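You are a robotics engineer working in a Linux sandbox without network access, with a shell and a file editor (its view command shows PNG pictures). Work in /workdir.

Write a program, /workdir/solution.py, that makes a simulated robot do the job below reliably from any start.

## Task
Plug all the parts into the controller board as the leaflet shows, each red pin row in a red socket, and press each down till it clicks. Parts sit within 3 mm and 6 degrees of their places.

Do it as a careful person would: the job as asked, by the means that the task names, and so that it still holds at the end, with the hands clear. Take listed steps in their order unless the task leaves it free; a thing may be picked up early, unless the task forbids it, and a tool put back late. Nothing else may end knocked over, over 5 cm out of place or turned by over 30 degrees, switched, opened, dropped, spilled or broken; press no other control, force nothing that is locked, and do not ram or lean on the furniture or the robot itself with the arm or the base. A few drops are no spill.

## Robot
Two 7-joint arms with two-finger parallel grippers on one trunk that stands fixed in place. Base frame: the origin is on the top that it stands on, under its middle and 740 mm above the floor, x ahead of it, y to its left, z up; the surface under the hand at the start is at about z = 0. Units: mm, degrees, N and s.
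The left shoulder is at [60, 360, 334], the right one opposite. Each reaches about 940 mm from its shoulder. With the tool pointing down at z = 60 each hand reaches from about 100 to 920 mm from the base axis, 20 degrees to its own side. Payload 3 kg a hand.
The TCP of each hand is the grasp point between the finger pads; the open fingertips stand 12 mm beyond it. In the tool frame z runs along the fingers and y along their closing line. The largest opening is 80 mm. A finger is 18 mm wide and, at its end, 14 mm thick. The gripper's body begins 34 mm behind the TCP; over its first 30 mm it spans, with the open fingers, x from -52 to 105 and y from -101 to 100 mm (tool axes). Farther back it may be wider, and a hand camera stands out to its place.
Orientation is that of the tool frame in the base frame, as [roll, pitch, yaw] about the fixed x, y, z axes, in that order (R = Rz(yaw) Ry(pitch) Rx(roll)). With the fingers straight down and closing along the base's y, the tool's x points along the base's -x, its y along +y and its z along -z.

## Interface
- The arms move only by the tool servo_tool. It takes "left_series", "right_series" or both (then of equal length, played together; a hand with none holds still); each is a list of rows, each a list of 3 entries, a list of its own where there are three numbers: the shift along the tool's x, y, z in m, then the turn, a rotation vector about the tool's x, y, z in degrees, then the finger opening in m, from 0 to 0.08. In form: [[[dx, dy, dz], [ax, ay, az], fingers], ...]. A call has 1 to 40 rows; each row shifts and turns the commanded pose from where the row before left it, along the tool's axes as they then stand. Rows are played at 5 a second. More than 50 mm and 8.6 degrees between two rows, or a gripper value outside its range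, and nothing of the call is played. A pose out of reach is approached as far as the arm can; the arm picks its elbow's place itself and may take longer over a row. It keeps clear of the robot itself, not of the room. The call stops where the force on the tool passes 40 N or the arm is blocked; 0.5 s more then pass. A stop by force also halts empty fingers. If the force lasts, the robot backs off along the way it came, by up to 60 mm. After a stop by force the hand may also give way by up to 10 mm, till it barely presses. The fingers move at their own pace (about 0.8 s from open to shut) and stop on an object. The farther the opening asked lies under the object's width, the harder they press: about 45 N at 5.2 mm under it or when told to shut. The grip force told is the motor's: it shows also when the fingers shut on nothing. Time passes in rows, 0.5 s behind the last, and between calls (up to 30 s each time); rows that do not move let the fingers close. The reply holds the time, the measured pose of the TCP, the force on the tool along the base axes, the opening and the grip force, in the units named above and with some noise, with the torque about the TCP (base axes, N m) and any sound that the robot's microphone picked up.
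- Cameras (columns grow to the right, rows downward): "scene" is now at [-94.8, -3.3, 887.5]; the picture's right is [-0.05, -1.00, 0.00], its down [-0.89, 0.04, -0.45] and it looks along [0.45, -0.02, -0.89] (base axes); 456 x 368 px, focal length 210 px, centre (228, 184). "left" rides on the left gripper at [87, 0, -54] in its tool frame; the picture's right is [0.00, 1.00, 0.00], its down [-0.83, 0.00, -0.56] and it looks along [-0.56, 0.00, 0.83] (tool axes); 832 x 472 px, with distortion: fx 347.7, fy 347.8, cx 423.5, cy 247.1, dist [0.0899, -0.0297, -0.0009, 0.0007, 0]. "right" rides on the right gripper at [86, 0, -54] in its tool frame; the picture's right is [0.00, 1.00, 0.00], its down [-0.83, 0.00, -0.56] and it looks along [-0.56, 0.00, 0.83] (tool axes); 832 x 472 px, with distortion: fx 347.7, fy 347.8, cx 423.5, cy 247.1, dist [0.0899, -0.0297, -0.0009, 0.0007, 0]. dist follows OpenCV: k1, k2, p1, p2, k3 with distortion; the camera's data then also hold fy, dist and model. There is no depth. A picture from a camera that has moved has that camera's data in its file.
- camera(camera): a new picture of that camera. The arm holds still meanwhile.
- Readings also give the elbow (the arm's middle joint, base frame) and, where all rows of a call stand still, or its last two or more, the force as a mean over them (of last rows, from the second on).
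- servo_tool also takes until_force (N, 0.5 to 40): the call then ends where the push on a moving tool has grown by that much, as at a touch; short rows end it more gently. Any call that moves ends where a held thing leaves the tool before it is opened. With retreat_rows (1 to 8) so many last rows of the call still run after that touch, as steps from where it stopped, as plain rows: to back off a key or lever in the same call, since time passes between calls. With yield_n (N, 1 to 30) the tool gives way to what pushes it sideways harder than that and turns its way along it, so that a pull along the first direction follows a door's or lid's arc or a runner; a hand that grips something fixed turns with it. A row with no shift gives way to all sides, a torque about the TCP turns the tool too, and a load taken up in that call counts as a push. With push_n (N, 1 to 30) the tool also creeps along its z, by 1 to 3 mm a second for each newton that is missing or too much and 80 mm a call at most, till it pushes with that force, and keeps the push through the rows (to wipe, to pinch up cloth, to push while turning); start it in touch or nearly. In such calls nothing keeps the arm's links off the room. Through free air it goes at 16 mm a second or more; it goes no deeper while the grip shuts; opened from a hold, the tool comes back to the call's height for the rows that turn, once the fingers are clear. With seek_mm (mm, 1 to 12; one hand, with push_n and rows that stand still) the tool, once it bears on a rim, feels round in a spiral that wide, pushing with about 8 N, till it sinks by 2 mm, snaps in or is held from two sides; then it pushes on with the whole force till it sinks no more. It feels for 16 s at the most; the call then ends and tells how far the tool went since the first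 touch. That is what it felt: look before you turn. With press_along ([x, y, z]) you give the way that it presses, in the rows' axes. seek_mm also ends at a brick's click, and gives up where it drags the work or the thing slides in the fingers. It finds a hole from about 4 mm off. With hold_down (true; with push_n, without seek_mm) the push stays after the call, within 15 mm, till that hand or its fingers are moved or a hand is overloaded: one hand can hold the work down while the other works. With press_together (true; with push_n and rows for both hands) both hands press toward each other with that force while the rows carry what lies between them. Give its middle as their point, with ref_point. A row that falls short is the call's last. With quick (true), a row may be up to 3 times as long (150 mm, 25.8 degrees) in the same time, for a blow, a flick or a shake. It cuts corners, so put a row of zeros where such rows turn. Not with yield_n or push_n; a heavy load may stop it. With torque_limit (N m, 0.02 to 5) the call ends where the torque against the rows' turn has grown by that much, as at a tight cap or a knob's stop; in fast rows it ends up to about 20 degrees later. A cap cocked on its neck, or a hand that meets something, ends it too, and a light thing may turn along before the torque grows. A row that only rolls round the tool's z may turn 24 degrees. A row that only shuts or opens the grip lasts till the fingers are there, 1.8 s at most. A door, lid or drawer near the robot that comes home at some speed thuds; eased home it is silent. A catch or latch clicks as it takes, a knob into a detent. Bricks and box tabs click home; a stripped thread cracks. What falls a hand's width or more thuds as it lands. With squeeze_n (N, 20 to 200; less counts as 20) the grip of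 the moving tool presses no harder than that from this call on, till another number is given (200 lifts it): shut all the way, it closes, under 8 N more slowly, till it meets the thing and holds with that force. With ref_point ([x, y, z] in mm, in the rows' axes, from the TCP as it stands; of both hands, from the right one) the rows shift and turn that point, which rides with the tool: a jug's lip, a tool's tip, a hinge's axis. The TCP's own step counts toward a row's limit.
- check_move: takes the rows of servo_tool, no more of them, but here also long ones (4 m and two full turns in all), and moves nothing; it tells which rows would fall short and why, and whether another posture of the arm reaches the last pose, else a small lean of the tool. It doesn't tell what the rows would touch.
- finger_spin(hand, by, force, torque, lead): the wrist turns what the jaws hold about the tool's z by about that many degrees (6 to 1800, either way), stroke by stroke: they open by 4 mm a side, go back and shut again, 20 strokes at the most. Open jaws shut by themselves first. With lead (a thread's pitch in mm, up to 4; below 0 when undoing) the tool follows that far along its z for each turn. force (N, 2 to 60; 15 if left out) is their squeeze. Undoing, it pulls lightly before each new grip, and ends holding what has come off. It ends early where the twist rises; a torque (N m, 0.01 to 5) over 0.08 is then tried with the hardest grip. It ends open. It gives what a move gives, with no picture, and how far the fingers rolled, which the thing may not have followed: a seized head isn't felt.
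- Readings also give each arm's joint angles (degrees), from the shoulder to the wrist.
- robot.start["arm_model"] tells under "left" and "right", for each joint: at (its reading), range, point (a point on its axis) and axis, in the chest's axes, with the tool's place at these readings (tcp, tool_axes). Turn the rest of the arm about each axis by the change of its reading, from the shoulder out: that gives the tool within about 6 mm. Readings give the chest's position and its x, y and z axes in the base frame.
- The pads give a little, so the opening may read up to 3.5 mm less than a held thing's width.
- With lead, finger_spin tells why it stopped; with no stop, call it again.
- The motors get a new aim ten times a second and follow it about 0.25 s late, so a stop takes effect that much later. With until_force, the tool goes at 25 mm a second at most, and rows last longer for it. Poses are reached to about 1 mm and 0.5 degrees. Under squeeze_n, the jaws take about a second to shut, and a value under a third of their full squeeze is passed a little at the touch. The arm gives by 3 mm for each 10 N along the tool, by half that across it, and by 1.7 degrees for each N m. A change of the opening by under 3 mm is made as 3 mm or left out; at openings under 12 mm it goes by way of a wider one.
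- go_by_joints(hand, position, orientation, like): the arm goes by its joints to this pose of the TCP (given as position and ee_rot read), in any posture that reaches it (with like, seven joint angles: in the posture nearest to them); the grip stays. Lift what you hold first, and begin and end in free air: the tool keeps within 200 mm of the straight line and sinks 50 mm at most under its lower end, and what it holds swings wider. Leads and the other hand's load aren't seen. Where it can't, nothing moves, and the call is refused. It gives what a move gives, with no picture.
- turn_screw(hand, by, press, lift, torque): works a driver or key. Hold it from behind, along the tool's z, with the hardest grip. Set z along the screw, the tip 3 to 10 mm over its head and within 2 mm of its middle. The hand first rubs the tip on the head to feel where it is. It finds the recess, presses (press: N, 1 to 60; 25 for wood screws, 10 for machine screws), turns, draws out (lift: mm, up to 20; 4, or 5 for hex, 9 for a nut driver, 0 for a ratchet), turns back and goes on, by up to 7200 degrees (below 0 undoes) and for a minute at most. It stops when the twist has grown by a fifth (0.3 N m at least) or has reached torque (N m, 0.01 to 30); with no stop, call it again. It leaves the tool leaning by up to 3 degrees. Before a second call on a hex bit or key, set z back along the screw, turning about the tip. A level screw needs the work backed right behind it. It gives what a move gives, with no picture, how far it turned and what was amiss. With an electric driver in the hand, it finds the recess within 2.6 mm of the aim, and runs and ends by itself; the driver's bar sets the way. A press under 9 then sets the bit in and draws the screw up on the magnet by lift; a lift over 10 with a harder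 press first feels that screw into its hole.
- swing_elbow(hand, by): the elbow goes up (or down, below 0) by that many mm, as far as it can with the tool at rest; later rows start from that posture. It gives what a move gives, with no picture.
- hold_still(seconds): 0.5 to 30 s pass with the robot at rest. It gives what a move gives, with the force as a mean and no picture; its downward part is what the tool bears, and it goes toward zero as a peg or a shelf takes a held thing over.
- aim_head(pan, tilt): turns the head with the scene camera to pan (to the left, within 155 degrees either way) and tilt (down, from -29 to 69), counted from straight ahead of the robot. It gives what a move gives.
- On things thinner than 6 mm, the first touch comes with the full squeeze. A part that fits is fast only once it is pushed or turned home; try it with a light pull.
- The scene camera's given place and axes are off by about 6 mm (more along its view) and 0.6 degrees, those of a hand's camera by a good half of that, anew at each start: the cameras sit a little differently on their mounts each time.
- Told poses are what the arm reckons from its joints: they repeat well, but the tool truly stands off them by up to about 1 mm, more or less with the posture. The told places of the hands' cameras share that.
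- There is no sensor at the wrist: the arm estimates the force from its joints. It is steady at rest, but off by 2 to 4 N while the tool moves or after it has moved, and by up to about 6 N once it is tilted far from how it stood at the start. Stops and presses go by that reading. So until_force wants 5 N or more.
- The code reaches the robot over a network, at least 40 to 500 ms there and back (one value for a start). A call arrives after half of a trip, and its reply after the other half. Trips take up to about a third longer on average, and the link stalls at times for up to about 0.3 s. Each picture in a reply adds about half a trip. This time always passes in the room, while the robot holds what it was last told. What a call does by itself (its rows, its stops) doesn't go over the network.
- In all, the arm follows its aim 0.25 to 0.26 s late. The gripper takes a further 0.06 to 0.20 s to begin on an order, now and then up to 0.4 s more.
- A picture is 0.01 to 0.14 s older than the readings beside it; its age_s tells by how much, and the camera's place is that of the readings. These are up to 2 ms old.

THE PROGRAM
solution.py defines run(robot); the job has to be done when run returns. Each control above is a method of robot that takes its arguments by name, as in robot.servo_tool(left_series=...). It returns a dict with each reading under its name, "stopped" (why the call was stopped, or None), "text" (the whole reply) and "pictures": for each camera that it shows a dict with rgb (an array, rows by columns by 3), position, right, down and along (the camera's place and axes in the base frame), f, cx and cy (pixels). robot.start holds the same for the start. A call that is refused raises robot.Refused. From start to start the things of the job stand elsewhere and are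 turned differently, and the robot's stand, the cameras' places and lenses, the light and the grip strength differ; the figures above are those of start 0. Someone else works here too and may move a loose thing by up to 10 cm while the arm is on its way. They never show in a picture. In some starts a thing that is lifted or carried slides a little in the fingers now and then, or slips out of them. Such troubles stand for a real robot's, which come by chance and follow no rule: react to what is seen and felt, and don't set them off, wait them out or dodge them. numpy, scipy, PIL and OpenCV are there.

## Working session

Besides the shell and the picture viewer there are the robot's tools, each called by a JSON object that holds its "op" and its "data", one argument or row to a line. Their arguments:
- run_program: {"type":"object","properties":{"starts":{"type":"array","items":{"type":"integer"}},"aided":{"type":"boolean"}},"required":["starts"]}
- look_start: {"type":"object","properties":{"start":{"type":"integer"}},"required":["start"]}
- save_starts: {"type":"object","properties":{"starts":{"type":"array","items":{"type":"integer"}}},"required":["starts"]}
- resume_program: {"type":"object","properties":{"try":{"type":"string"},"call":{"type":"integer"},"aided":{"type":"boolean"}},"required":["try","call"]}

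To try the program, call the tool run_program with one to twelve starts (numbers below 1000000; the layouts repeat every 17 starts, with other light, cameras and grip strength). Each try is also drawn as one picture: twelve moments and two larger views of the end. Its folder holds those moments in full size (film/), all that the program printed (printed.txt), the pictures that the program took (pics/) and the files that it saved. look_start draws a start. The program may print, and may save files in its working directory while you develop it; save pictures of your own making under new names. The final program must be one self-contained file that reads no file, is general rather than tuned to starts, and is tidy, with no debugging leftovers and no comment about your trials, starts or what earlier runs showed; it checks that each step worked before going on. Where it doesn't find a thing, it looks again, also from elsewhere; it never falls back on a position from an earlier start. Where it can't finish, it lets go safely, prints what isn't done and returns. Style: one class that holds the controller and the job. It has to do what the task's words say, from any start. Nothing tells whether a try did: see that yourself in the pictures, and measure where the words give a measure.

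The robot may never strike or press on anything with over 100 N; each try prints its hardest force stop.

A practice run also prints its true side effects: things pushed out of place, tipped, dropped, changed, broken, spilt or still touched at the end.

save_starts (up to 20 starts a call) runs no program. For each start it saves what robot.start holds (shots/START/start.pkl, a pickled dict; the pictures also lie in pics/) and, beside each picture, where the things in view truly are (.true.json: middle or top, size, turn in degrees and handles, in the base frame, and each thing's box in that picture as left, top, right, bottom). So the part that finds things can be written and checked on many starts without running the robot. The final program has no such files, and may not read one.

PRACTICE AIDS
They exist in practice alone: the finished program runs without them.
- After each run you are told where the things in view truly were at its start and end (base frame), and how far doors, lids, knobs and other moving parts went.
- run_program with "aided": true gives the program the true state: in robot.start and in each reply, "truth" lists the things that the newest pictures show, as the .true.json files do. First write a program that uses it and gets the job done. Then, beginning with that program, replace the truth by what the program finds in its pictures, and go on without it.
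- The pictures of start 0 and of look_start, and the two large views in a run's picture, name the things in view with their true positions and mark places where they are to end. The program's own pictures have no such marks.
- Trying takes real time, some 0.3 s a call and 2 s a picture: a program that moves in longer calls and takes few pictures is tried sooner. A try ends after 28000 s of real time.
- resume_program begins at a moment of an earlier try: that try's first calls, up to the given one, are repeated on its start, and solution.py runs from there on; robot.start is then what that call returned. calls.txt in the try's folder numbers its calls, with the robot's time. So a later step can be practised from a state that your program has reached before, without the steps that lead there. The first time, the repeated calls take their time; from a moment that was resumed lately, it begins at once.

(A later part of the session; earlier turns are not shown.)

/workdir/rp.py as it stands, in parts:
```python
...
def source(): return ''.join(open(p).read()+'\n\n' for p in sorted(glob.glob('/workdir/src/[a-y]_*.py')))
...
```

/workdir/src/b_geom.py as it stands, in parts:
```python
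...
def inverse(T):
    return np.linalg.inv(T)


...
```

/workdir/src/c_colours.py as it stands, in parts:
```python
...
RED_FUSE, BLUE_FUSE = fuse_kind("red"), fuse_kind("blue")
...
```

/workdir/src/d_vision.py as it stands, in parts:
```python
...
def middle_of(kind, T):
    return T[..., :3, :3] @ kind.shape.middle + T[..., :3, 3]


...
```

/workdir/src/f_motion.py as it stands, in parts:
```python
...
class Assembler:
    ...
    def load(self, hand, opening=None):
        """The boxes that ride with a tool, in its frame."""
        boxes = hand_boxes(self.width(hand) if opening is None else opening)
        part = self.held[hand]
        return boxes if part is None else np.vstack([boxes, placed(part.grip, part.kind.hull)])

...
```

```bash
cd /workdir; cat mock.py m1.py t18.py; tail -60 t18.log
```

```text
# kinematic stand-in for the robot, with pictures drawn from the box models; exec'd after the solution source
import pickle
class Mock:
    class Refused(Exception): pass
    def __init__(s,start,mat,leaflet,parts,seed=0,err=1.0):
        s.rnd=np.random.default_rng(seed); s.mat=mat; s.board=mat@twist([*s.rnd.normal(0,.5,2),0,0,0,s.rnd.normal(0,.004)]); s.leaflet=leaflet
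        s.parts=[Record(kind=k,pose=T,by={},seated=False,foam=T[2,2]>.98 and T[2,3]>17) for k,T in parts]; s.base=start; s.time=0; s.log=[]
        s.arm={h:read_arm(start,h) for h in HANDS}; s.q={h:np.array(start[h+'_joint angles'],float) for h in HANDS}
        s.T={h:arm_shape(s.arm[h],s.q[h][None])[0][0] for h in HANDS}; s.w={h:80. for h in HANDS}; s.ask=dict(s.w)
        s.lens={h:read_lens(start['pictures'][h]) for h in HANDS}
        s.mount={h:inverse(pose(Rotation.from_euler('xyz',start[h+'_ee_rot'],degrees=True).as_matrix(),start[h+'_position']))@told_pose(start['pictures'][h]) for h in HANDS}
        s.err={h:twist(s.rnd.normal(0,1,6)*np.repeat([2,.004],3)*err) for h in HANDS}; s.off={h:shift(*s.rnd.normal(0,.5,3)*err) for h in HANDS}
        s.start={**start,**s.reply(),'pictures':{h:s.picture(h,False) for h in HANDS}}
    def true(s,h): return s.off[h]@s.T[h]
    def reply(s,stopped=None,text=''):
        r=dict(stopped=stopped,text=text,time=s.time,pictures={})
        for h in HANDS:
            r.update({h+'_position':s.T[h][:3,3].round(1).tolist(),h+'_ee_rot':Rotation.from_matrix(s.T[h][:3,:3]).as_euler('xyz',degrees=True).round(2).tolist(),h+'_force':[0,0,0],h+'_width':s.w[h],h+'_joint angles':s.q[h].round(1).tolist(),h+'_grasp_force':0})
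        return r
    def picture(s,h,real=True):
        p=dict(s.base['pictures'][h]); C=s.T[h]@s.mount[h]; p.update(position=C[:3,3],right=C[:3,0],down=C[:3,1],along=C[:3,2])
        if not real: return p
        W=[(np.eye(4),TABLE),(s.mat,TRAY),(s.board,BOARD),(s.leaflet,LEAFLET),(s.mat,shape_of(('yellow',(150,100),472,180,0,50)))]+[(x.pose,x.kind.shape) for x in s.parts]
        for g in HANDS: W+=[(s.true(g),finger_pads(s.w[g])),(s.true(g),shaped(hand_boxes(s.w[g])[2:(6 if g==h else None)],COLOUR['white']))]
        W=joined(*W); v=Record(lens=s.lens[h],pose=s.true(h)@s.mount[h]@s.err[h],image=np.zeros((472,832,3),np.float32),robot=NOTHING)
        pt=patch_of(v,np.zeros(2,int),v.lens.size,1,NOTHING,2); d,f=draw(pt,W.boxes)
        shade=(0.7+0.3*np.abs(W.boxes[:,:3,2])).ravel(); col=np.repeat(PAINTS[W.colour],3,0)*shade[:,None]
        im=np.vstack([col,[.5,.5,.5]]).astype(np.float32)[f]; im=blur(cv2.resize(im,(832,472),interpolation=cv2.INTER_AREA),.7)
        p['rgb']=(np.clip(im+s.rnd.normal(0,.008,im.shape),0,1)*255).astype(np.uint8); return p
    def camera(s,camera):
        s.time+=.35; s.last=s.picture(camera); return dict(stopped=None,text='',time=s.time,pictures={camera:s.last})
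    def place(s,h,T):
        s.T[h]=T
        for p in s.parts:
            if h in p.by and len(p.by)==1: p.pose=s.true(h)@p.by[h]; p.foam=p.foam and p.pose[2,3]<FOAM+p.kind.pins+1
    def hole(s,p):
        best=(99,None)
        for k,x,y in STEPS:
            if k is p.kind:
                for S in s.board@shift(x,y,SHAFT-8 if k is KNOB else SEAT)@HALF_TURNS[:2]:
                    d=inverse(S)@p.pose; e=np.abs((carry(d,grid((-6,6),(-6,6),[-k.pins]))-grid((-6,6),(-6,6),[0]))[:,:2]).max() if k is not KNOB else np.hypot(*d[:2,3])
                    if e<best[0] and d[2,2]>.99: best=(e,S)
        return best
    def contact(s,h):
        B=placed(s.true(h),hand_boxes(s.w[h])); G=np.vstack([TABLE.boxes,placed(s.mat,TRAY.boxes),placed(s.leaflet,LEAFLET.boxes)]); BH=placed(s.board,BOARD_HULL)
        o=OTHER[h]; O=placed(s.true(o),hand_boxes(s.w[o])); others=[placed(p.pose,p.kind.hull) for p in s.parts if h not in p.by]
        for name,X in (('ground',G),('board',BH),('other hand',O),('part',np.vstack(others))):
            if box_gaps(B,X,1).min()<-.15: return name
        for p in s.parts:
            if h in p.by and len(p.by)==1:
                H=placed(p.pose,p.kind.hull); e,S=s.hole(p)
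                if e<.7:
                    if (inverse(S)@p.pose)[2,3]<(6 if p.kind is KNOB else p.kind.pins-2.5): return 'in socket'
                elif box_gaps(H,BH,1).min()<-.15: return 'held on board'
                if box_gaps(H[:p.kind.solid] if p.foam else H,G,1).min()<-1.5: return 'held on ground'
                if box_gaps(H,np.vstack([O]+others),1).min()<-.5: return 'held on other'
    def grip(s,h,w):
        if abs(w-s.ask[h])<.01: return
        s.ask[h]=w; s.time+=.8; mine=[p for p in s.parts if h in p.by]
        if w>s.w[h]:
            s.w[h]=w
            for p in mine:
                del p.by[h]
                for g in p.by: p.by[g]=inverse(s.true(g))@p.pose
                if not p.by and s.hole(p)[0]>.7:
                    fall=box_gaps(placed(p.pose,p.kind.hull),np.vstack([TABLE.boxes,placed(s.mat,TRAY.boxes),placed(s.board,BOARD_HULL)]),300).min(); p.pose=shift(z=-max(fall,0))@p.pose
                    if fall>3: s.log.append(('DROP',p.kind.name,round(fall),s.time))
            return
        if mine: return
        for p in s.parts:
            L=inverse(s.true(h))@p.pose
            if np.linalg.norm(L[:3,3])>70: continue
            for it in range(2):
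                o=grid(np.arange(-8.75,9,.5),[0],np.arange(-5.25,12,.5)); H=placed(L,p.kind.hull)
                a=first_hit(o+[0,-s.w[h]/2-.5,0],np.array([0,1.,0]),H)[0]; b=first_hit(o+[0,s.w[h]/2+.5,0],np.array([0,-1.,0]),H)[0]
                if not np.isfinite(a.min()) or a.min()>s.w[h] or b.min()>s.w[h] or min(a.min(),b.min())<-1: break
                c=o[np.isfinite(a)].mean(0); lo,hi=a.min()-s.w[h]/2-.5,s.w[h]/2+.5-b.min()
                if it==0:
                    ax=L[:3,:3].T[np.abs(L[1,:3]).argmax()] if p.kind is not KNOB else unit(np.array([0,1.,0])-L[:3,2]*L[1,2]); ax=ax*np.sign(ax[1]); L=shift(*c)@twist([0,0,0,*np.cross(ax,[0,1,0])])@shift(*-c)@L
                elif hi-lo>w:
                    p.by[h]=shift(y=-(lo+hi)/2)@L; s.w[h]=hi-lo-1; p.seated=False
                    if len(p.by)==1: p.pose=s.true(h)@p.by[h]
                    return
        s.w[h]=w
    def servo_tool(s,left_series=None,right_series=None,until_force=None,push_n=None,seek_mm=None,**kw):
        h='left' if left_series else 'right'; rows=left_series or right_series; assert len(rows)<=40; s.time+=.8; stop=None; text=''
        for d,a,w in rows:
            assert np.linalg.norm(d)<=.05 and np.linalg.norm(a)<=8.6 and 0<=w<=.08
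            s.time+=max(.2,np.linalg.norm(d)*40 if until_force else 0); n=int(np.linalg.norm(d)*1000/(.5 if until_force else 8))+1; T0=s.T[h]
            if np.any(d) or np.any(a):
                was=s.contact(h)
                for k in range(1,n+1):
                    s.place(h,T0@twist(np.r_[np.multiply(d,1000),np.radians(a)]*k/n)); c=s.contact(h)
                    if c and c!=was: stop='force: '+c; break
                path=follow(s.arm[h],s.q[h],s.T[h])
                if path is None: s.place(h,T0); s.log.append(('short',s.time)); break
                s.q[h]=path[-1]
                if stop:
                    if not until_force: s.log.append(('HIT',h,stop,s.time))
                    break
            s.grip(h,w*1000)
        if push_n:
            s.time+=3; mine=[p for p in s.parts if h in p.by]
            for p in mine or [p for p in s.parts if np.linalg.norm(p.pose[:2,3]-s.T[h][:2,3])<25]:
                e,S=s.hole(p)
                if e<.7+(seek_mm or 0) and not p.seated:
                    if p.kind is KNOB: S=pose(upright(p.pose)[:3,:3],S[:3,3])
                    if mine: s.place(h,pose(s.T[h][:3,:3],s.T[h][:3,3]+S[:3,3]-p.pose[:3,3])); p.by[h]=inverse(s.true(h))@S
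                    p.pose=S; p.seated=True; text='heard: snap'; s.log.append(('snap',p.kind.name,round(e,1),int(apart(S,s.board)[1]),round(s.time)))
        return s.reply(stop,text)
    def go_by_joints(s,hand,position,orientation,like):
        q0=s.q[hand]; q=np.array(like); s.time+=np.abs(q-q0).max()/45+1; n=int(np.abs(q-q0).max()/3)+2; was=s.contact(hand)
        for k in np.linspace(0,1,n)[1:]:
            s.q[hand]=q0+k*(q-q0); s.place(hand,arm_shape(s.arm[hand],s.q[hand][None])[0][0]); c=s.contact(hand)
            if c and c!=was: s.log.append(('HIT swing',hand,c,s.time)); return s.reply('force: '+c)
        return s.reply()
    def hold_still(s,seconds): s.time+=seconds; return s.reply()
import sys,os
exec(open('solution.py').read()); exec(open('mock.py').read()); cv2.setNumThreads(1)
S=int(sys.argv[1]); D=pickle.load(open(f'runs/008_start{S}/log.pkl','rb')); K={k.name.split()[0]:k for k in KINDS}
m=Mock(pickle.load(open(f'shots/{S}/start.pkl','rb')),D['mat'],D['leaflet']@shift(y=-96),[(DRIVER,shift(300,200,19))])
os.makedirs('mock',exist_ok=True); os.chdir('mock'); run(m); print(m.log)
# grip planner on the stock poses
from rp import *
import multiprocessing as mp,time
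exec(source()); np.set_printoptions(linewidth=200,suppress=True,precision=1)
KN={k.name:k for k in KINDS}
def desc(g): return f"[{'xyz'[np.abs(g.tool[:3,1]).argmax()]}{g.width:.0f}/{g.opening:.0f} a{angle(g.tool[:3,2],-UP):.0f} tip{np.round(carry(g.tool,(0,0,TIP)),0).astype(int)} sk{apart(g.tool,g.coming)[1]:.0f} c{g.cost:.1f}]"
def one(S):
    s,V,truth=cached(S); D=pickle.load(open(f'cache/{S}_parts.pkl','rb')); s.clutter=D['clutter']; out=[]
    s.parts=[Record(kind=KN[n],pose=T,step=None) for n,T in D['parts']]
    for step in STEPS:
        kind,x,y=step; part=[p for p in s.parts if p.kind is kind and p.step is None][0]; t0=time.time()
        near=lambda c:(lambda B:B[point_gaps(c[None],B)[0]<130])(s.scenery(part))
        seats=s.board@shift(x,y,SEAT)@kind.twins[:1 if kind is KNOB else 2]
        pick=picking(part.pose,near(part.pose[:3,3])); put=seating(seats,near(seats[0,:3,3]))
        for dem in ([[pick,put]],[[pick],[put]],[[pick],[],[put]],[[pick]]):
            C=plan_grips(kind,dem,s.random)
            if C and C[0].cost<8: break
        out.append((len(dem) if dem[-1][-1] is put else 0,C[0].cost if C else 99,f"{S} {kind.name[:7]} tilt {angle(part.pose[:3,2],UP):.0f} z{middle_of(kind,part.pose)[2]:.0f} {time.time()-t0:.1f}s "+(f"{C[0].cost:.1f} n{len(C)} "+' '.join(desc(g) for g in C[0].grips) if C else 'NONE')))
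        part.step=step; part.pose=seats[0]
    return out
with mp.Pool(2) as p: R=sum(p.map(one,[int(a) for a in sys.argv[1:]] or range(18,35),1),[])
open('t18.log','w').write('\n'.join(r[2] for r in R))
print('\n'.join(r[2] for r in R if len(R)<30 or r[0] not in(1,2) or r[1]>6))
30 short t tilt 90 z6 3.4s 2.8 n10 [x15/25 a90 tip[ 0 -2 -4] sk0 c1.1] [x15/23 a4 tip[ 0 -1  9] sk0 c0.8]
30 short t tilt 90 z7 3.3s 2.5 n10 [x15/25 a90 tip[ 0 -3 -4] sk1 c1.0] [y13/24 a0 tip[-1  0 10] sk1 c0.8]
30 long te tilt 0 z22 1.1s 0.8 n5 [y13/25 a0 tip[0 0 6] sk0 c0.5]
30 knob tilt 1 z27 0.9s 0.9 n8 [y19/29 a0 tip[0 0 6] sk0 c0.5]
31 stepper tilt 105 z17 1.6s 2.3 n10 [y20/31 a99 tip[-3  0 -3] sk0 c0.9] [x9/20 a0 tip[ 0  1 11] sk0 c0.7]
31 stepper tilt 104 z7 1.8s 2.3 n10 [y20/31 a109 tip[ 3  0 -2] sk0 c0.9] [x9/20 a1 tip[ 0 -1 11] sk0 c0.7]
31 stepper tilt 103 z18 2.1s 2.5 n10 [y20/33 a116 tip[-4  0  0] sk1 c0.8] [x9/19 a0 tip[ 0 -2 11] sk0 c0.7]
31 stepper tilt 0 z23 0.8s 1.2 n10 [x9/19 a0 tip[ 0  0 10] sk0 c0.7]
31 card re tilt 0 z6 0.6s 2.0 n3 [x26/38 a1 tip[ 0 -1  2] sk5 c1.1]
31 process tilt 0 z20 0.7s 3.2 n10 [y18/24 a0 tip[0 0 0] sk0 c1.3]
31 display tilt 1 z22 0.6s 1.3 n8 [x66/74 a0 tip[0 1 8] sk0 c1.0]
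31 relay tilt 92 z23 3.5s 1.6 n10 [y26/39 a80 tip[-3  0 -3] sk0 c0.6] [y26/38 a0 tip[ 0  0 16] sk0 c0.5]
31 blue fu tilt 87 z13 8.3s NONE
31 red fus tilt 87 z13 4.9s 8.0 n4 [y18/29 a66 tip[-2  0 -4] sk1 c2.4] [y18/28 a10 tip[5 0 9] sk2 c2.2]
31 short t tilt 90 z7 3.5s 2.7 n10 [x15/27 a92 tip[ 0 -3 -4] sk0 c1.0] [x15/26 a2 tip[ 0  0 10] sk0 c0.8]
31 short t tilt 90 z6 3.6s 5.0 n9 [x15/24 a92 tip[0 4 1] sk2 c1.8] [x15/29 a1 tip[ 0 -9  5] sk3 c1.0]
31 long te tilt 1 z22 1.2s 0.9 n7 [y13/25 a1 tip[0 0 7] sk0 c0.6]
31 knob tilt 0 z26 1.0s 0.9 n8 [y19/29 a1 tip[0 0 7] sk0 c0.5]
32 stepper tilt 104 z8 1.8s 3.6 n10 [y20/31 a100 tip[ 3  0 -2] sk1 c1.7] [x9/18 a0 tip[ 0  2 11] sk0 c0.8]
32 stepper tilt 105 z18 2.2s 3.3 n10 [y20/31 a105 tip[ 2  0 -1] sk0 c1.4] [x9/20 a4 tip[ 0 -3 12] sk0 c0.8]
32 stepper tilt 104 z15 2.2s 4.1 n10 [y20/33 a105 tip[ 2  0 -2] sk1 c1.7] [x9/17 a0 tip[ 0  2 13] sk0 c1.0]
32 stepper tilt 104 z8 1.9s 2.3 n10 [y20/35 a100 tip[ 6  0 -3] sk0 c0.8] [x9/20 a1 tip[ 0 -2 12] sk1 c0.8]
32 card re tilt 30 z12 0.6s 2.3 n4 [x26/37 a6 tip[ 0 -2  1] sk2 c0.9]
32 process tilt 0 z20 0.7s 2.8 n10 [y18/24 a0 tip[-1  0  2] sk0 c1.5]
32 display tilt 2 z22 0.6s 1.3 n8 [y26/37 a0 tip[-3  0  9] sk1 c1.0]
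32 relay tilt 180 z16 3.2s 1.4 n10 [y26/38 a175 tip[-1  0  8] sk0 c0.5] [x26/38 a1 tip[ 0  1 14] sk0 c0.5]
32 blue fu tilt 87 z12 8.7s NONE
32 red fus tilt 0 z22 1.7s 1.2 n10 [x4/15 a1 tip[0 0 6] sk0 c0.6]
32 short t tilt 90 z7 3.6s 2.8 n10 [x15/28 a84 tip[ 0 -1 -5] sk0 c1.1] [x15/24 a3 tip[ 0 -2  9] sk2 c0.9]
32 short t tilt 90 z6 3.6s 2.5 n10 [x15/27 a90 tip[ 0 -3 -4] sk1 c0.9] [y13/28 a0 tip[-1  0  9] sk0 c0.8]
32 long te tilt 0 z21 1.2s 0.9 n6 [y13/25 a0 tip[1 0 7] sk0 c0.6]
32 knob tilt 1 z26 0.8s 0.9 n7 [y19/29 a1 tip[0 0 6] sk0 c0.5]
33 stepper tilt 84 z14 2.0s 2.8 n10 [y20/33 a95 tip[-2  0 -3] sk3 c0.9] [y12/23 a0 tip[ 0  0 11] sk2 c0.9]
33 stepper tilt 109 z9 2.0s 5.0 n10 [x15/27 a96 tip[ 0  5 -4] sk10 c2.6] [x9/20 a0 tip[ 0 -3 11] sk2 c0.8]
33 stepper tilt 1 z24 0.8s 1.2 n10 [x9/20 a0 tip[0 0 9] sk0 c0.7]
33 stepper tilt 103 z19 2.8s 2.3 n10 [y20/31 a90 tip[-4  0 -4] sk0 c0.8] [x9/20 a0 tip[ 0  2 12] sk0 c0.8]
33 card re tilt 179 z6 2.2s 3.6 n10 [y24/33 a180 tip[0 0 5] sk0 c1.2] [x26/38 a1 tip[0 0 2] sk1 c0.9]
33 process tilt 1 z20 0.8s 2.7 n10 [y18/24 a0 tip[0 0 1] sk1 c1.3]
33 display tilt 43 z12 0.5s 2.7 n4 [x66/76 a6 tip[ 0 -2  9] sk0 c1.2]
33 relay tilt 0 z28 1.5s 0.7 n10 [x26/38 a0 tip[0 0 7] sk0 c0.5]
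33 blue fu tilt 87 z2 8.6s 4.4 n3 [y18/29 a84 tip[ 1  0 -4] sk18 c3.6]
33 red fus tilt 87 z12 5.0s 4.9 n10 [y18/29 a92 tip[ 1  0 -4] sk0 c2.1] [x4/15 a3 tip[ 0 -4  9] sk2 c0.9]
33 short t tilt 90 z6 3.7s 3.0 n10 [x15/27 a79 tip[ 0  0 -6] sk1 c1.2] [x15/24 a7 tip[ 0  2 10] sk0 c0.9]
33 short t tilt 90 z7 3.7s 3.3 n10 [y13/23 a82 tip[-5  0 -3] sk5 c1.6] [y13/24 a3 tip[ 1  0 10] sk1 c0.8]
33 long te tilt 1 z21 1.4s 0.9 n7 [y13/25 a1 tip[0 0 7] sk0 c0.6]
33 knob tilt 1 z26 0.9s 0.9 n7 [y19/29 a0 tip[0 0 7] sk0 c0.5]
34 stepper tilt 104 z17 2.1s 2.9 n10 [y20/29 a102 tip[-1  0 -1] sk1 c1.1] [x9/20 a2 tip[ 0  2 13] sk1 c0.8]
34 stepper tilt 15 z25 0.6s 1.2 n10 [x9/19 a1 tip[ 0  1 11] sk1 c0.7]
34 stepper tilt 106 z8 4.6s 2.2 n1 [y20/33 a75 tip[0 0 1] sk10 c1.5]
34 stepper tilt 105 z8 2.4s 3.1 n10 [y20/31 a92 tip[ 2  0 -2] sk1 c1.4] [x9/18 a1 tip[ 0  1 12] sk1 c0.9]
34 card re tilt 38 z8 5.6s 2.4 n7 [y24/32 a24 tip[4 0 3] sk10 c2.0]
34 process tilt 1 z20 0.8s 2.9 n10 [y18/26 a0 tip[-2  0  1] sk1 c1.4]
34 display tilt 0 z22 0.6s 1.4 n9 [y26/35 a0 tip[-3  0  9] sk0 c1.0]
34 relay tilt 90 z14 3.4s 5.5 n1 [y26/41 a84 tip[-10   0  14] sk16 c2.1] [y26/40 a1 tip[12  0  2] sk2 c0.6]
34 blue fu tilt 87 z12 8.4s NONE
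34 red fus tilt 87 z13 9.2s 5.4 n10 [y18/31 a89 tip[ 1  0 16] sk0 c1.8] [x4/19 a180 tip[ 0 -2  3] sk1 c0.9] [x4/15 a10 tip[ 0 -5  9] sk1 c0.9]
34 short t tilt 90 z7 3.3s 2.7 n10 [x15/25 a89 tip[ 0 -4 -4] sk0 c0.9] [x15/26 a4 tip[0 0 9] sk0 c0.8]
34 short t tilt 90 z6 3.6s 2.6 n10 [x15/27 a90 tip[ 0 -4 -4] sk1 c0.9] [y13/21 a1 tip[ 1  0 10] sk0 c0.9]
34 long te tilt 90 z13 3.7s 3.1 n10 [x30/39 a101 tip[ 0 -4  5] sk2 c1.4] [y13/22 a3 tip[0 0 8] sk1 c0.7]
34 knob tilt 1 z27 0.9s 0.9 n9 [y19/30 a0 tip[0 0 6] sk0 c0.5]
```

```bash
cd /workdir; cat > t19.py <<'E'
from rp import *
exec(source()); np.set_printoptions(linewidth=200,suppress=True,precision=1)
for S in range(18,35):
    D=pickle.load(open(f'cache/{S}.pkl','rb')); st=D['state']; P=pickle.load(open(f'cache/{S}_parts.pkl','rb'))
    for n,T in P['parts']:
        if 'fuse' in n:
            L=inverse(st['mat'])@T; k=RED_FUSE
            print(S,n[:4],'mid',middle_of(k,L),'z',np.round(L[:3,2],2),'y',np.round(L[:3,1],2),'base',T[:2,3])
E
python3 t19.py; grep fu t18.log | cut -c1-200
```

```text
18 red  mid [129.8 152.2   1.8] z [ 0.7 -0.7  0.1] y [0.7 0.7 0. ] base [486.8 -87.3]
18 blue mid [137.6  79.7  11.8] z [ 1.  -0.2  0.1] y [ 0.2  1.  -0. ] base [412.8 -94. ]
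19 blue mid [131.3  66.7  13.3] z [-0.9 -0.5  0.1] y [ 0.5 -0.9 -0. ] base [ 401.1 -192.8]
19 red  mid [177.8  21.7  22.2] z [0. 0. 1.] y [-0.  1. -0.] base [ 354.6 -236.7]
20 red  mid [177.7  20.4  21.9] z [0. 0. 1.] y [ 0.  1. -0.] base [ 353.5 -237.2]
20 blue mid [222.5  21.5  21.2] z [0. 0. 1.] y [ 0. -1.  0.] base [ 354.6 -282. ]
21 red  mid [177.8  21.8  22.7] z [0. 0. 1.] y [ 0.  1. -0.] base [355.3 -38.7]
21 blue mid [221.7  21.1  23. ] z [ 0. -0.  1.] y [-0.  1.  0.] base [354.6 -82.6]
22 red  mid [178.   21.9  21.9] z [0. 0. 1.] y [ 0.  1. -0.] base [ 355.4 -138.8]
22 blue mid [140.2  38.3  11.2] z [ 0.7 -0.7  0.1] y [0.7 0.7 0. ] base [373.9 -98.9]
23 red  mid [143.3 103.8  12.1] z [-0.3  0.9  0.1] y [-0.9 -0.3 -0. ] base [ 383.4 -153.2]
23 blue mid [ 17.  109.5  12.2] z [-0.7  0.7  0.1] y [-0.7 -0.7 -0. ] base [389.8 -28. ]
24 red  mid [-29.1 156.7   3.1] z [ 0.6 -0.8  0.1] y [ 0.8  0.6 -0. ] base [491.3  70.6]
24 blue mid [139.4 148.6   3.1] z [-0.8  0.6  0.1] y [-0.6 -0.8 -0. ] base [ 479.5 -102.2]
25 red  mid [140.  116.4  11.6] z [-1.  -0.   0.1] y [ 0. -1. -0.] base [ 448.9 -152.6]
25 blue mid [142.1   6.8  13.1] z [-0.9  0.4  0.1] y [-0.4 -0.9 -0. ] base [ 338.  -154.5]
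26 red  mid [-15.9  96.7  12.9] z [ 0.6 -0.8  0.1] y [0.8 0.6 0. ] base [431.  157.4]
26 blue mid [139.6 146.7   2.5] z [ 0.5 -0.9  0.1] y [0.9 0.5 0. ] base [480.9   1.5]
27 red  mid [  4.2 135.1   2.1] z [0.  1.  0.1] y [-1.  0.  0.] base [414.4  35.5]
27 blue mid [222.3  22.   21.8] z [0. 0. 1.] y [ 0. -1.  0.] base [ 304.5 -182.8]
28 red  mid [139.4  57.   12.4] z [-0.3  1.   0.1] y [-1.  -0.3 -0. ] base [ 387.8 -200.8]
28 blue mid [139.9 156.1   1.7] z [0.6 0.8 0.1] y [-0.8  0.6 -0. ] base [ 487.3 -198.8]
29 red  mid [129.8 115.5  11.5] z [-1.   0.3  0.1] y [-0.3 -1.  -0. ] base [447.1 -93.1]
29 blue mid [222.6  22.1  22.1] z [ 0. -0.  1.] y [-0. -1. -0.] base [ 354.7 -183.1]
30 red  mid [158.8 121.7  11.3] z [ 0.  1. -0.] y [-1.  0. -0.] base [ 451.1 -119. ]
30 blue mid [222.   22.1  22.6] z [0. 0. 1.] y [-0. -1.  0.] base [ 354.4 -182.3]
31 red  mid [ 22.  124.1  12.3] z [ 0.9 -0.4  0.1] y [0.4 0.9 0. ] base [ 458.8 -180. ]
31 blue mid [143.2  52.2  12.4] z [-0.4  0.9  0.1] y [-0.9 -0.4 -0. ] base [ 383.3 -305.2]
32 blue mid [144.1  80.5  12. ] z [-0.5  0.9  0.1] y [-0.9 -0.5 -0. ] base [ 410.  -106.1]
32 red  mid [178.7  21.7  21.4] z [0. 0. 1.] y [ 0.  1. -0.] base [ 353.8 -139.4]
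33 red  mid [134.1  90.5  12.5] z [0.9 0.4 0.1] y [-0.4  0.9 -0. ] base [422.7 -91.5]
33 blue mid [212.9 152.1   2.4] z [ 1.  -0.2  0.1] y [0.2 1.  0. ] base [ 486.6 -169.9]
34 red  mid [141.4  92.9  12.5] z [-1.  -0.1  0.1] y [ 0.1 -1.  -0. ] base [ 426.5 -104.3]
34 blue mid [136.4  62.2  11.5] z [0.4 0.9 0.1] y [-0.9  0.4 -0. ] base [392.9 -95.3]
18 blue fu tilt 87 z12 3.7s 5.1 n10 [y18/28 a90 tip[ 1  0 -3] sk0 c2.2] [x4/15 a2 tip[ 0  2 10] sk0 c1.1]
18 red fus tilt 87 z2 8.2s 4.3 n1 [y18/31 a79 tip[-1  0  6] sk20 c4.0]
19 blue fu tilt 86 z14 8.2s 1.1 n4 [y18/32 a87 tip[2 0 6] sk0 c0.7]
19 red fus tilt 0 z22 1.5s 1.2 n10 [x4/15 a0 tip[0 0 6] sk0 c0.6]
20 blue fu tilt 0 z22 1.2s 0.9 n10 [x4/15 a1 tip[0 0 6] sk0 c0.6]
20 red fus tilt 0 z23 1.4s 1.2 n10 [x4/15 a1 tip[0 0 6] sk0 c0.6]
21 blue fu tilt 0 z24 1.3s 0.9 n10 [x4/15 a0 tip[0 0 5] sk0 c0.6]
21 red fus tilt 0 z23 1.4s 1.2 n10 [x4/15 a1 tip[0 0 6] sk1 c0.6]
22 blue fu tilt 87 z11 7.9s NONE
22 red fus tilt 0 z22 1.5s 1.2 n10 [x4/15 a0 tip[0 0 6] sk0 c0.6]
23 blue fu tilt 87 z13 4.3s 7.9 n4 [y18/28 a69 tip[-2  0 -4] sk2 c2.7] [y18/30 a15 tip[3 0 8] sk2 c1.8]
23 red fus tilt 87 z13 8.0s 5.7 n2 [y18/28 a88 tip[ 2  0 17] sk1 c1.9] [x4/16 a174 tip[ 0 -8  3] sk1 c1.0] [x4/16 a6 tip[0 0 9] sk1 c0.8]
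24 blue fu tilt 87 z4 7.0s 3.5 n1 [y18/34 a104 tip[ 0  0 13] sk20 c3.1]
24 red fus tilt 87 z3 8.6s 2.2 n2 [y18/28 a63 tip[-1  0  3] sk1 c1.3]
25 blue fu tilt 87 z13 7.9s 2.0 n4 [y18/31 a85 tip[ 2  0 10] sk7 c1.1]
25 red fus tilt 87 z12 8.5s NONE
26 blue fu tilt 87 z3 3.7s 6.1 n10 [y18/30 a86 tip[ 1  0 -4] sk0 c2.0] [y18/27 a4 tip[4 0 9] sk0 c1.9]
26 red fus tilt 87 z13 9.7s 3.3 n4 [y18/33 a87 tip[ 2  0 -5] sk10 c2.5]
27 blue fu tilt 0 z22 1.2s 0.9 n10 [x4/15 a0 tip[ 0 -1  5] sk0 c0.6]
27 red fus tilt 87 z2 8.9s 6.6 n7 [y18/31 a76 tip[ 1  0 10] sk1 c1.6] [x4/15 a122 tip[ 0  8 -2] sk2 c1.4] [x4/16 a3 tip[0 1 9] sk1 c0.8]
28 blue fu tilt 87 z2 3.7s 7.3 n2 [y18/28 a87 tip[ 1  0 -4] sk9 c2.6] [y18/28 a1 tip[1 0 9] sk3 c1.8]
28 red fus tilt 87 z12 8.8s NONE
29 blue fu tilt 0 z22 1.4s 0.9 n10 [x4/15 a0 tip[0 0 5] sk0 c0.6]
29 red fus tilt 87 z12 8.7s 3.1 n3 [y18/32 a113 tip[-2  0 14] sk3 c2.0]
30 blue fu tilt 0 z23 1.3s 0.9 n10 [x4/15 a0 tip[0 0 5] sk0 c0.6]
30 red fus tilt 91 z12 8.6s 6.8 n10 [y18/28 a85 tip[ 1  0 10] sk1 c1.1] [x4/15 a130 tip[ 0  7 -2] sk0 c1.4] [y18/28 a7 tip[0 0 7] sk0 c1.3]
31 blue fu tilt 87 z13 8.3s NONE
31 red fus tilt 87 z13 4.9s 8.0 n4 [y18/29 a66 tip[-2  0 -4] sk1 c2.4] [y18/28 a10 tip[5 0 9] sk2 c2.2]
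32 blue fu tilt 87 z12 8.7s NONE
32 red fus tilt 0 z22 1.7s 1.2 n10 [x4/15 a1 tip[0 0 6] sk0 c0.6]
33 blue fu tilt 87 z2 8.6s 4.4 n3 [y18/29 a84 tip[ 1  0 -4] sk18 c3.6]
33 red fus tilt 87 z12 5.0s 4.9 n10 [y18/29 a92 tip[ 1  0 -4] sk0 c2.1] [x4/15 a3 tip[ 0 -4  9] sk2 c0.9]
34 blue fu tilt 87 z12 8.4s NONE
34 red fus tilt 87 z13 9.2s 5.4 n10 [y18/31 a89 tip[ 1  0 16] sk0 c1.8] [x4/19 a180 tip[ 0 -2  3] sk1 c0.9] [x4/15 a10 tip[ 0 -5  9] sk1 c0.9]
```

```bash
cd /workdir; ls runs; cat e4.py | head -90; ls runs/009_start1 runs/010*; head -c 5000 runs/009_start1/dbg.txt
```

```text
002_start1
003_start0
004_start0
005_start1
006_start0
006_start13
006_start16
007_start1
008_start0
008_start1
008_start12
008_start13
008_start14
008_start4
008_start8
008_start9
009_start1
009_start12
009_start8
009_start9
010_start12
010_start8
010_start9
011_start17
011_start18
011_start19
011_start20
011_start21
011_start22
011_start23
011_start24
011_start25
012_start26
012_start27
012_start28
012_start29
012_start30
012_start31
012_start32
012_start33
012_start34
import pickle,time
def told_pose(p):
    u,_,v=np.linalg.svd(np.array([p['right'],p['down'],p['along']]).T); return pose(u@v,p['position'])
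class Dev(Assembler):
    def scenery(s):
        M,L=s.mat,s.leaflet
        return np.vstack([[box((300,0,-50),(1200,3000,100))],placed(M,np.array([box((0,0,22),(610,250,44)),box((472,180,30),(210,130,62)),box((0,560,400),(3000,100,800)),box((-850,0,400),(100,3000,800))])),
            placed(L,np.array([box((0,-27,131),(424,6,300),turn('x',-27))]))])
    def snap(s,h,**tag):
        r=s.robot.camera(camera=h); p=r['pictures'][h]
        s.log.append(dict(hand=h,pic=p,tool=s.tool(h),width=s.width(h),truth=r.get('truth'),q=s.joints(h),**tag)); return r
    def view(s,h,target,dist,az,el,tol=20,**tag):
        G=grid(az+np.array([-tol,0,tol]),np.unique(np.minimum(el+np.array([0,10]),90)),(-30,0,30),(dist,dist+25))
        Rc=turn('z',G[:,0])@turn('y',G[:,1]-90)@np.array([[0,1,0],[1,0,0],[0,0,-1.]]).T@turn('z',G[:,2])
        T=pose(Rc,np.array(target)-Rc[:,:,2]*G[:,3:])@inverse(s.mount[h])
        q,c=s.postures(h,T,s.load(h),s.scenery(),gap=10)
        c=c+np.abs(G[:,0]-az)/15+(G[:,1]-el)/8+np.abs(G[:,2])/20+(G[:,3]-dist)/10
        k=np.argmin(c)
        if c[k]>16: print('no view',h,target,az,el,c[k]); return
        t=s.reading['time']
        if not s.travel(h,q[k]): print('no way',h,np.round(s.joints(h)),np.round(q[k]),s.reading['stopped']); return
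        if np.abs(s.joints(h)-q[k]).max()>5: print('other posture',np.round(q[k]),s.joints(h))
        return s.snap(h,target=target,**tag)

SPEC={'stepper driver':(6,90,9,4.8,[(-79.5,45),(-44,45),(-8.5,45),(27,45)]),
 'card':(6,0,24,.8,[(-13,5.3)]),'processor':(6,0,18,.8,[(-68,5.3)]),'display':(6,0,36,.8,[(-50,-39)]),
 'heater relay':(7,0,26,9,[(78.5,45)]),'red fuse':(6.5,90,6,1.5,[(23,5)]),'blue fuse':(6.5,90,6,1.5,[(52,5)]),
 'short':(7,0,13,2,[(86.5,5),(86.5,-42.5)]),'long':(7,0,13,2,[(49.5,-42.5)]),'knob':(0,90,19,3,[(11,-42.5)])}
def run(robot):
    s=Dev(robot); s.log=[]; t0=time.time(); out=open('dbg.txt','w')
    def note(*a): print(*a,file=out,flush=True)
    tr=robot.start['truth']; N={t['name']:t for t in tr}
    L=N['controller leaflet']; s.leaflet=pose(turn('z',L['yaw']),L['centre'][:2]+[0])
    c=np.array(N['yellow duster']['centre'])+[-180,472,0] if 'yellow duster' in N else np.array(N['controller board']['centre'])
    s.mat=M=pose(turn('z',-90),[c[0],c[1],0])
    for h in HANDS:
        sd=SIDE[h]; s.fingers(h,0)
        s.view(h,carry(M,(-230*sd,50,10)),250,0,85,kind='survey')
        s.view(h,carry(M,(-230*sd,-50,10)),250,-60*sd,85,kind='survey')
    tr=s.log[-1]['truth']; B=[t for t in tr if t['name']=='controller board'][0]
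    s.mat=M=pose(turn('z',B['yaw']),B['centre'][:2]+[0])
    tr=[t for t in tr if max(t.get('size',[999]))<90]
    for t in tr: note(t)

    def st(h,goal):
        r=s.reading; d=(inverse(goal)@s.tool(h)); w=np.degrees(untwist(d)[3:]); F=goal[:3,:3].T@(np.array(r.get(h+'_mean force') or r[h+'_force'])-F0)
        return f'[{d[0,3]:.1f} {d[1,3]:.1f} {-d[2,3]:.1f} F {F[0]:.0f} {F[1]:.0f} {-F[2]:.0f}]'
    todo=[t for t in tr if t['tilt']<1 and (abs(t['yaw']+90)>20) and t['name'][:4] in('card','step','proc')]
    for t in todo:
        key=[k for k in SPEC if k in t['name']][0]; pin,ax,w,tip,places=SPEC[key]
        h='left' if t['centre'][1]>c[1] else 'right'
        P=pose(turn('z',t['yaw']),t['centre'][:2]+[t['foot_top_z'][0]+pin])
        tests={'card':[(0,24,0,1,200),(0,24,0,0,200),(0,24,0,1,20),(90,26,0,1,200),(0,24,1,0,200),(0,24,-1,0,200)],
               'step':[(90,9,0,1,200),(90,9,0,0,200),(90,9,1.5,0,200),(90,9,-1.5,0,200),(0,12,0,1,200)],'proc':[(0,18,0,1,200),(90,44,0,1,200)]}[t['name'][:4]]
        for ax,w,dy,relax,sq in tests:
            G=np.array([pose(turn('z',ax+a)@DOWN,(0,0,tip+TIP)) for a in (0,180)])
            q1,c1=s.postures(h,shift(z=45)@P@G,s.load(h,w+12),s.scenery()); i=np.argmin(c1)
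            if not np.isfinite(c1[i]): continue
            A=P@G[i]@shift(y=dy); s.fingers(h,w+12)
            if not s.travel(h,q1[i]): note('no way'); continue
            s.glide(h,shift(z=10)@A); s.glide(h,A,pace=5); s.settle(h,A); F0=np.array(s.reading[h+'_force'])
            s.fingers(h,0,squeeze_n=sq); line=st(h,A)
            if relax: s.glide(h,s.tool(h),rest=2); line+=st(h,A)
            B=s.aim[h]; line+=' lift '
            for z in (1,2,3.5,5,8):
                s.glide(h,shift(z=z)@B,pace=3); line+=st(h,A)
                if s.reading[h+'_force'][2]-F0[2]<-9: break
            else: z=99
            if z<99:
                line+=' wiggle '
                for dx,dy_ in ((1.5,0),(-1.5,0),(0,1.5),(0,-1.5)):
                    s.glide(h,shift(z=z)@B@shift(dx,dy_),pace=3); line+=st(h,A)
            note(t['name'][:5],ax,dy,relax,sq,'w',s.width(h),line)
            s.glide(h,B,pace=3,until_force=10); s.fingers(h,w+10); s.glide(h,shift(z=45)@A)
    print(s.reading['time'])
runs/009_start1:
calls.txt
dbg.txt
film
film.png
log.pkl
pics
printed.txt
solution.py

runs/010_start12:
calls.txt
dbg.txt
film
film.png
pics
printed.txt
solution.py

runs/010_start8:
calls.txt
dbg.txt
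film
film.png
pics
printed.txt
solution.py

runs/010_start9:
calls.txt
dbg.txt
film
film.png
pics
printed.txt
solution.py
{'name': 'stepper driver', 'centre': [474.0, 311.0, 7.0], 'size': [15.0, 20.0, 22.0], 'yaw': -151.0, 'tilt': 105, 'foot_top_z': [-3.0, 18.0]}
{'name': 'stepper driver', 'centre': [411.0, 240.0, 24.0], 'size': [15.0, 20.0, 22.0], 'yaw': -90.0, 'tilt': 0, 'foot_top_z': [13.0, 35.0]}
{'name': 'stepper driver', 'centre': [248.0, 352.0, 12.0], 'size': [15.0, 20.0, 22.0], 'yaw': 96.0, 'tilt': 58, 'foot_top_z': [-1.0, 24.0]}
{'name': 'stepper driver', 'centre': [414.0, 181.0, 17.0], 'size': [15.0, 20.0, 22.0], 'yaw': -20.0, 'tilt': 105, 'foot_top_z': [7.0, 28.0]}
{'name': 'processor module', 'centre': [303.0, 268.0, 20.0], 'size': [44.0, 18.0, 14.0], 'yaw': -90.0, 'tilt': 0, 'foot_top_z': [13.0, 27.0]}
{'name': 'card reader', 'centre': [475.0, -230.0, 11.0], 'size': [26.0, 24.0, 12.0], 'yaw': 95.0, 'tilt': 72, 'foot_top_z': [-3.0, 24.0]}
{'name': 'display module', 'centre': [247.0, 262.0, 22.0], 'size': [80.0, 36.0, 18.0], 'yaw': -90.0, 'tilt': 0, 'foot_top_z': [13.0, 30.0]}
{'name': 'heater relay', 'centre': [415.0, -150.0, 28.0], 'size': [26.0, 26.0, 32.0], 'yaw': -90.0, 'tilt': 0, 'foot_top_z': [12.0, 44.0]}
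{'name': 'red fuse', 'centre': [484.0, -90.0, 2.0], 'size': [6.0, 19.0, 19.0], 'yaw': 44.0, 'tilt': 87, 'foot_top_z': [-1.0, 6.0]}
{'name': 'blue fuse', 'centre': [412.0, -98.0, 12.0], 'size': [6.0, 19.0, 19.0], 'yaw': 78.0, 'tilt': 87, 'foot_top_z': [9.0, 16.0]}
{'name': 'long terminal plug', 'centre': [299.0, -153.0, 22.0], 'size': [30.0, 13.0, 20.0], 'yaw': -90.0, 'tilt': 0, 'foot_top_z': [12.0, 32.0]}
{'name': 'short terminal plug', 'centre': [327.0, -306.0, 7.0], 'size': [15.0, 13.0, 20.0], 'yaw': -34.0, 'tilt': 90, 'foot_top_z': [0.0, 13.0]}
{'name': 'short terminal plug', 'centre': [153.0, -186.0, 7.0], 'size': [15.0, 13.0, 20.0], 'yaw': -50.0, 'tilt': 90, 'foot_top_z': [0.0, 13.0]}
{'name': 'menu knob', 'centre': [245.0, -152.0, 27.0], 'size': [20.0, 19.0, 16.0], 'yaw': -90.0, 'tilt': 0, 'foot_top_z': [19.0, 35.0]}
stepper driver left [4.9 5.4] [1.4 2.7]
  down t=20.3 d=[ 0.2 -0.3  0.4] F=[0.4, -0.7, -1.6] w=21.0 g=0.1 stop=None []
  shut t=21.5 d=[-0.1 -0.3  0.3] F=[0.5, 0.6, -1.8] w=8.1 g=43.8 stop=None []
  lift t=22.9 d=[-0.6 -0.1 11.7] F=[-0.7, 0.1, -2.7] w=8.1 g=44.1 stop=None []
  over t=31.1 d=[ 1.1  0.7 10.8] F=[-0.5, -1.2, -0.9] w=8.1 g=44.3 stop=None []
  touch t=32.8 d=[0.3 0.7 8.1] F=[0.2, -0.7, -0.7] w=8.1 g=44.6 stop=stopped in row 4 (left hand): the force on the tool changed by as much as was asked; the commanded pose now lies on the row's line, as far along as the tool got ["stopped in row 4 (left hand): the force on the tool changed by as much as was asked; the commanded pose now lies on the row's line, as far along as the tool got"]
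  seek t=36.8 d=[2.1 0.1 2.4] F=[-0.5, -0.4, -1.9] w=8.1 g=43.9 stop=stopped in row 10 (left hand): it sank and bears again, or is held from two sides; the commanded pose is now the measured one ['the left tool went since the first touch: [-0.9, -1.6, -6.0]', 'stopped in row 10 (left hand): it sank and bears again, or is held from two sides; the commanded pose is now the measured one']
  push12 t=38.5 d=[2.2 0.3 2.3] F=[-4.0, 1.8, 12.5] w=8.1 g=43.8 stop=None []
  push20 t=40.3 d=[2.3 0.4 2.3] F=[-6.2, 3.3, 22.3] w=8.1 g=43.7 stop=None []
  push30 t=42.1 d=[2.5 0.6 2.2] F=[-8.5, 4.3, 31.7] w=8.1 g=43.9 stop=None []
  open t=44.2 d=[2.3 0.6 2.3] F=[-1.2, -0.7, -1.4] w=16.0 g=0.0 stop=None []
  -> {'name': 'stepper driver', 'centre': [378.0, 117.0, 37.0], 'size': [15.0, 20.0, 22.0], 'yaw': -90.0, 'tilt': 0, 'foot_top_z': [26.0, 48.0]} [378.  119.5  30.5]
processor module left [8.8 8.9] [2.2 5.5]
  down t=55.7 d=[ 0.3 -0.3  0. ] F=[0.2, 0.0, -1.1] w=30.0 g=0.2 stop=None []
  shut t=56.8 d=[ 0.3 -1.2  0. ] F=[-2.7, -0.5, -1.3] w=16.8 g=44.6 stop=None []
  lift t=58.2 d=[ 0.5  0.6 13. ] F=[-0.9, 0.5, 0.0] w=17.1 g=44.2 stop=None []
no way 2
display module left [ 8.3 10.2] [3.7 7.9]
  down t=70.3 d=[ 0.3  0.1 -0.4] F=[1.5, -1.0, -1.7] w=47.9 g=0.0 stop=None []
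  shut t=71.8 d=[ 0.1 -1.1 -0.4] F=[-1.4, 0.0, -0.7] w=34.7 g=44.1 stop=None []
  lift t=73.3 d=[ 0.9 -0.2 11.8] F=[-0.6, -0.3, -0.4] w=34.7 g=43.6 stop=None []
no way 2
heater relay right [5.8 1.2] [5.6 1.3]
  down t=84.9 d=[ 0.1 -0.3  0.1] F=[1.0, -0.3, 1.0] w=38.1 g=0.1 stop=None []
  shut t=85.9 d=[ 0.  -0.1  0.3] F=[1.8, -0.3, 2.5] w=25.2 g=44.0 stop=None []
  lift t=87.5 d=[ 0.2  0.1 11.9] F=[1.5, -1.0, 2.0] w=25.2 g=44.2 stop=None []
  over t=91.9 d=[-0.1  0.  10.9] F=[-0.2, -0.4, 2.6] w=25.2 g=43.8 stop=None []
  touch t=93.3 d=[-0.2  0.1  9.6] F=[0.3, 0.1, 2.5] w=25.2 g=43.6 stop=stopped in row 4 (right hand): the force on the tool changed by as much as was asked; the commanded pose now lies on the row's line, as far along as the tool got ["stopped in row 4 (right hand): the force on the tool changed by as much as was asked; the commanded pose now lies on the row's line, as far along as the tool got"]
  seek t=97.5 d=[-1.8  0.3  1.8] F=[-0.4, -2.0, 3.2] w=25.2 g=44.2 stop=stopped in row 10 (ri
```

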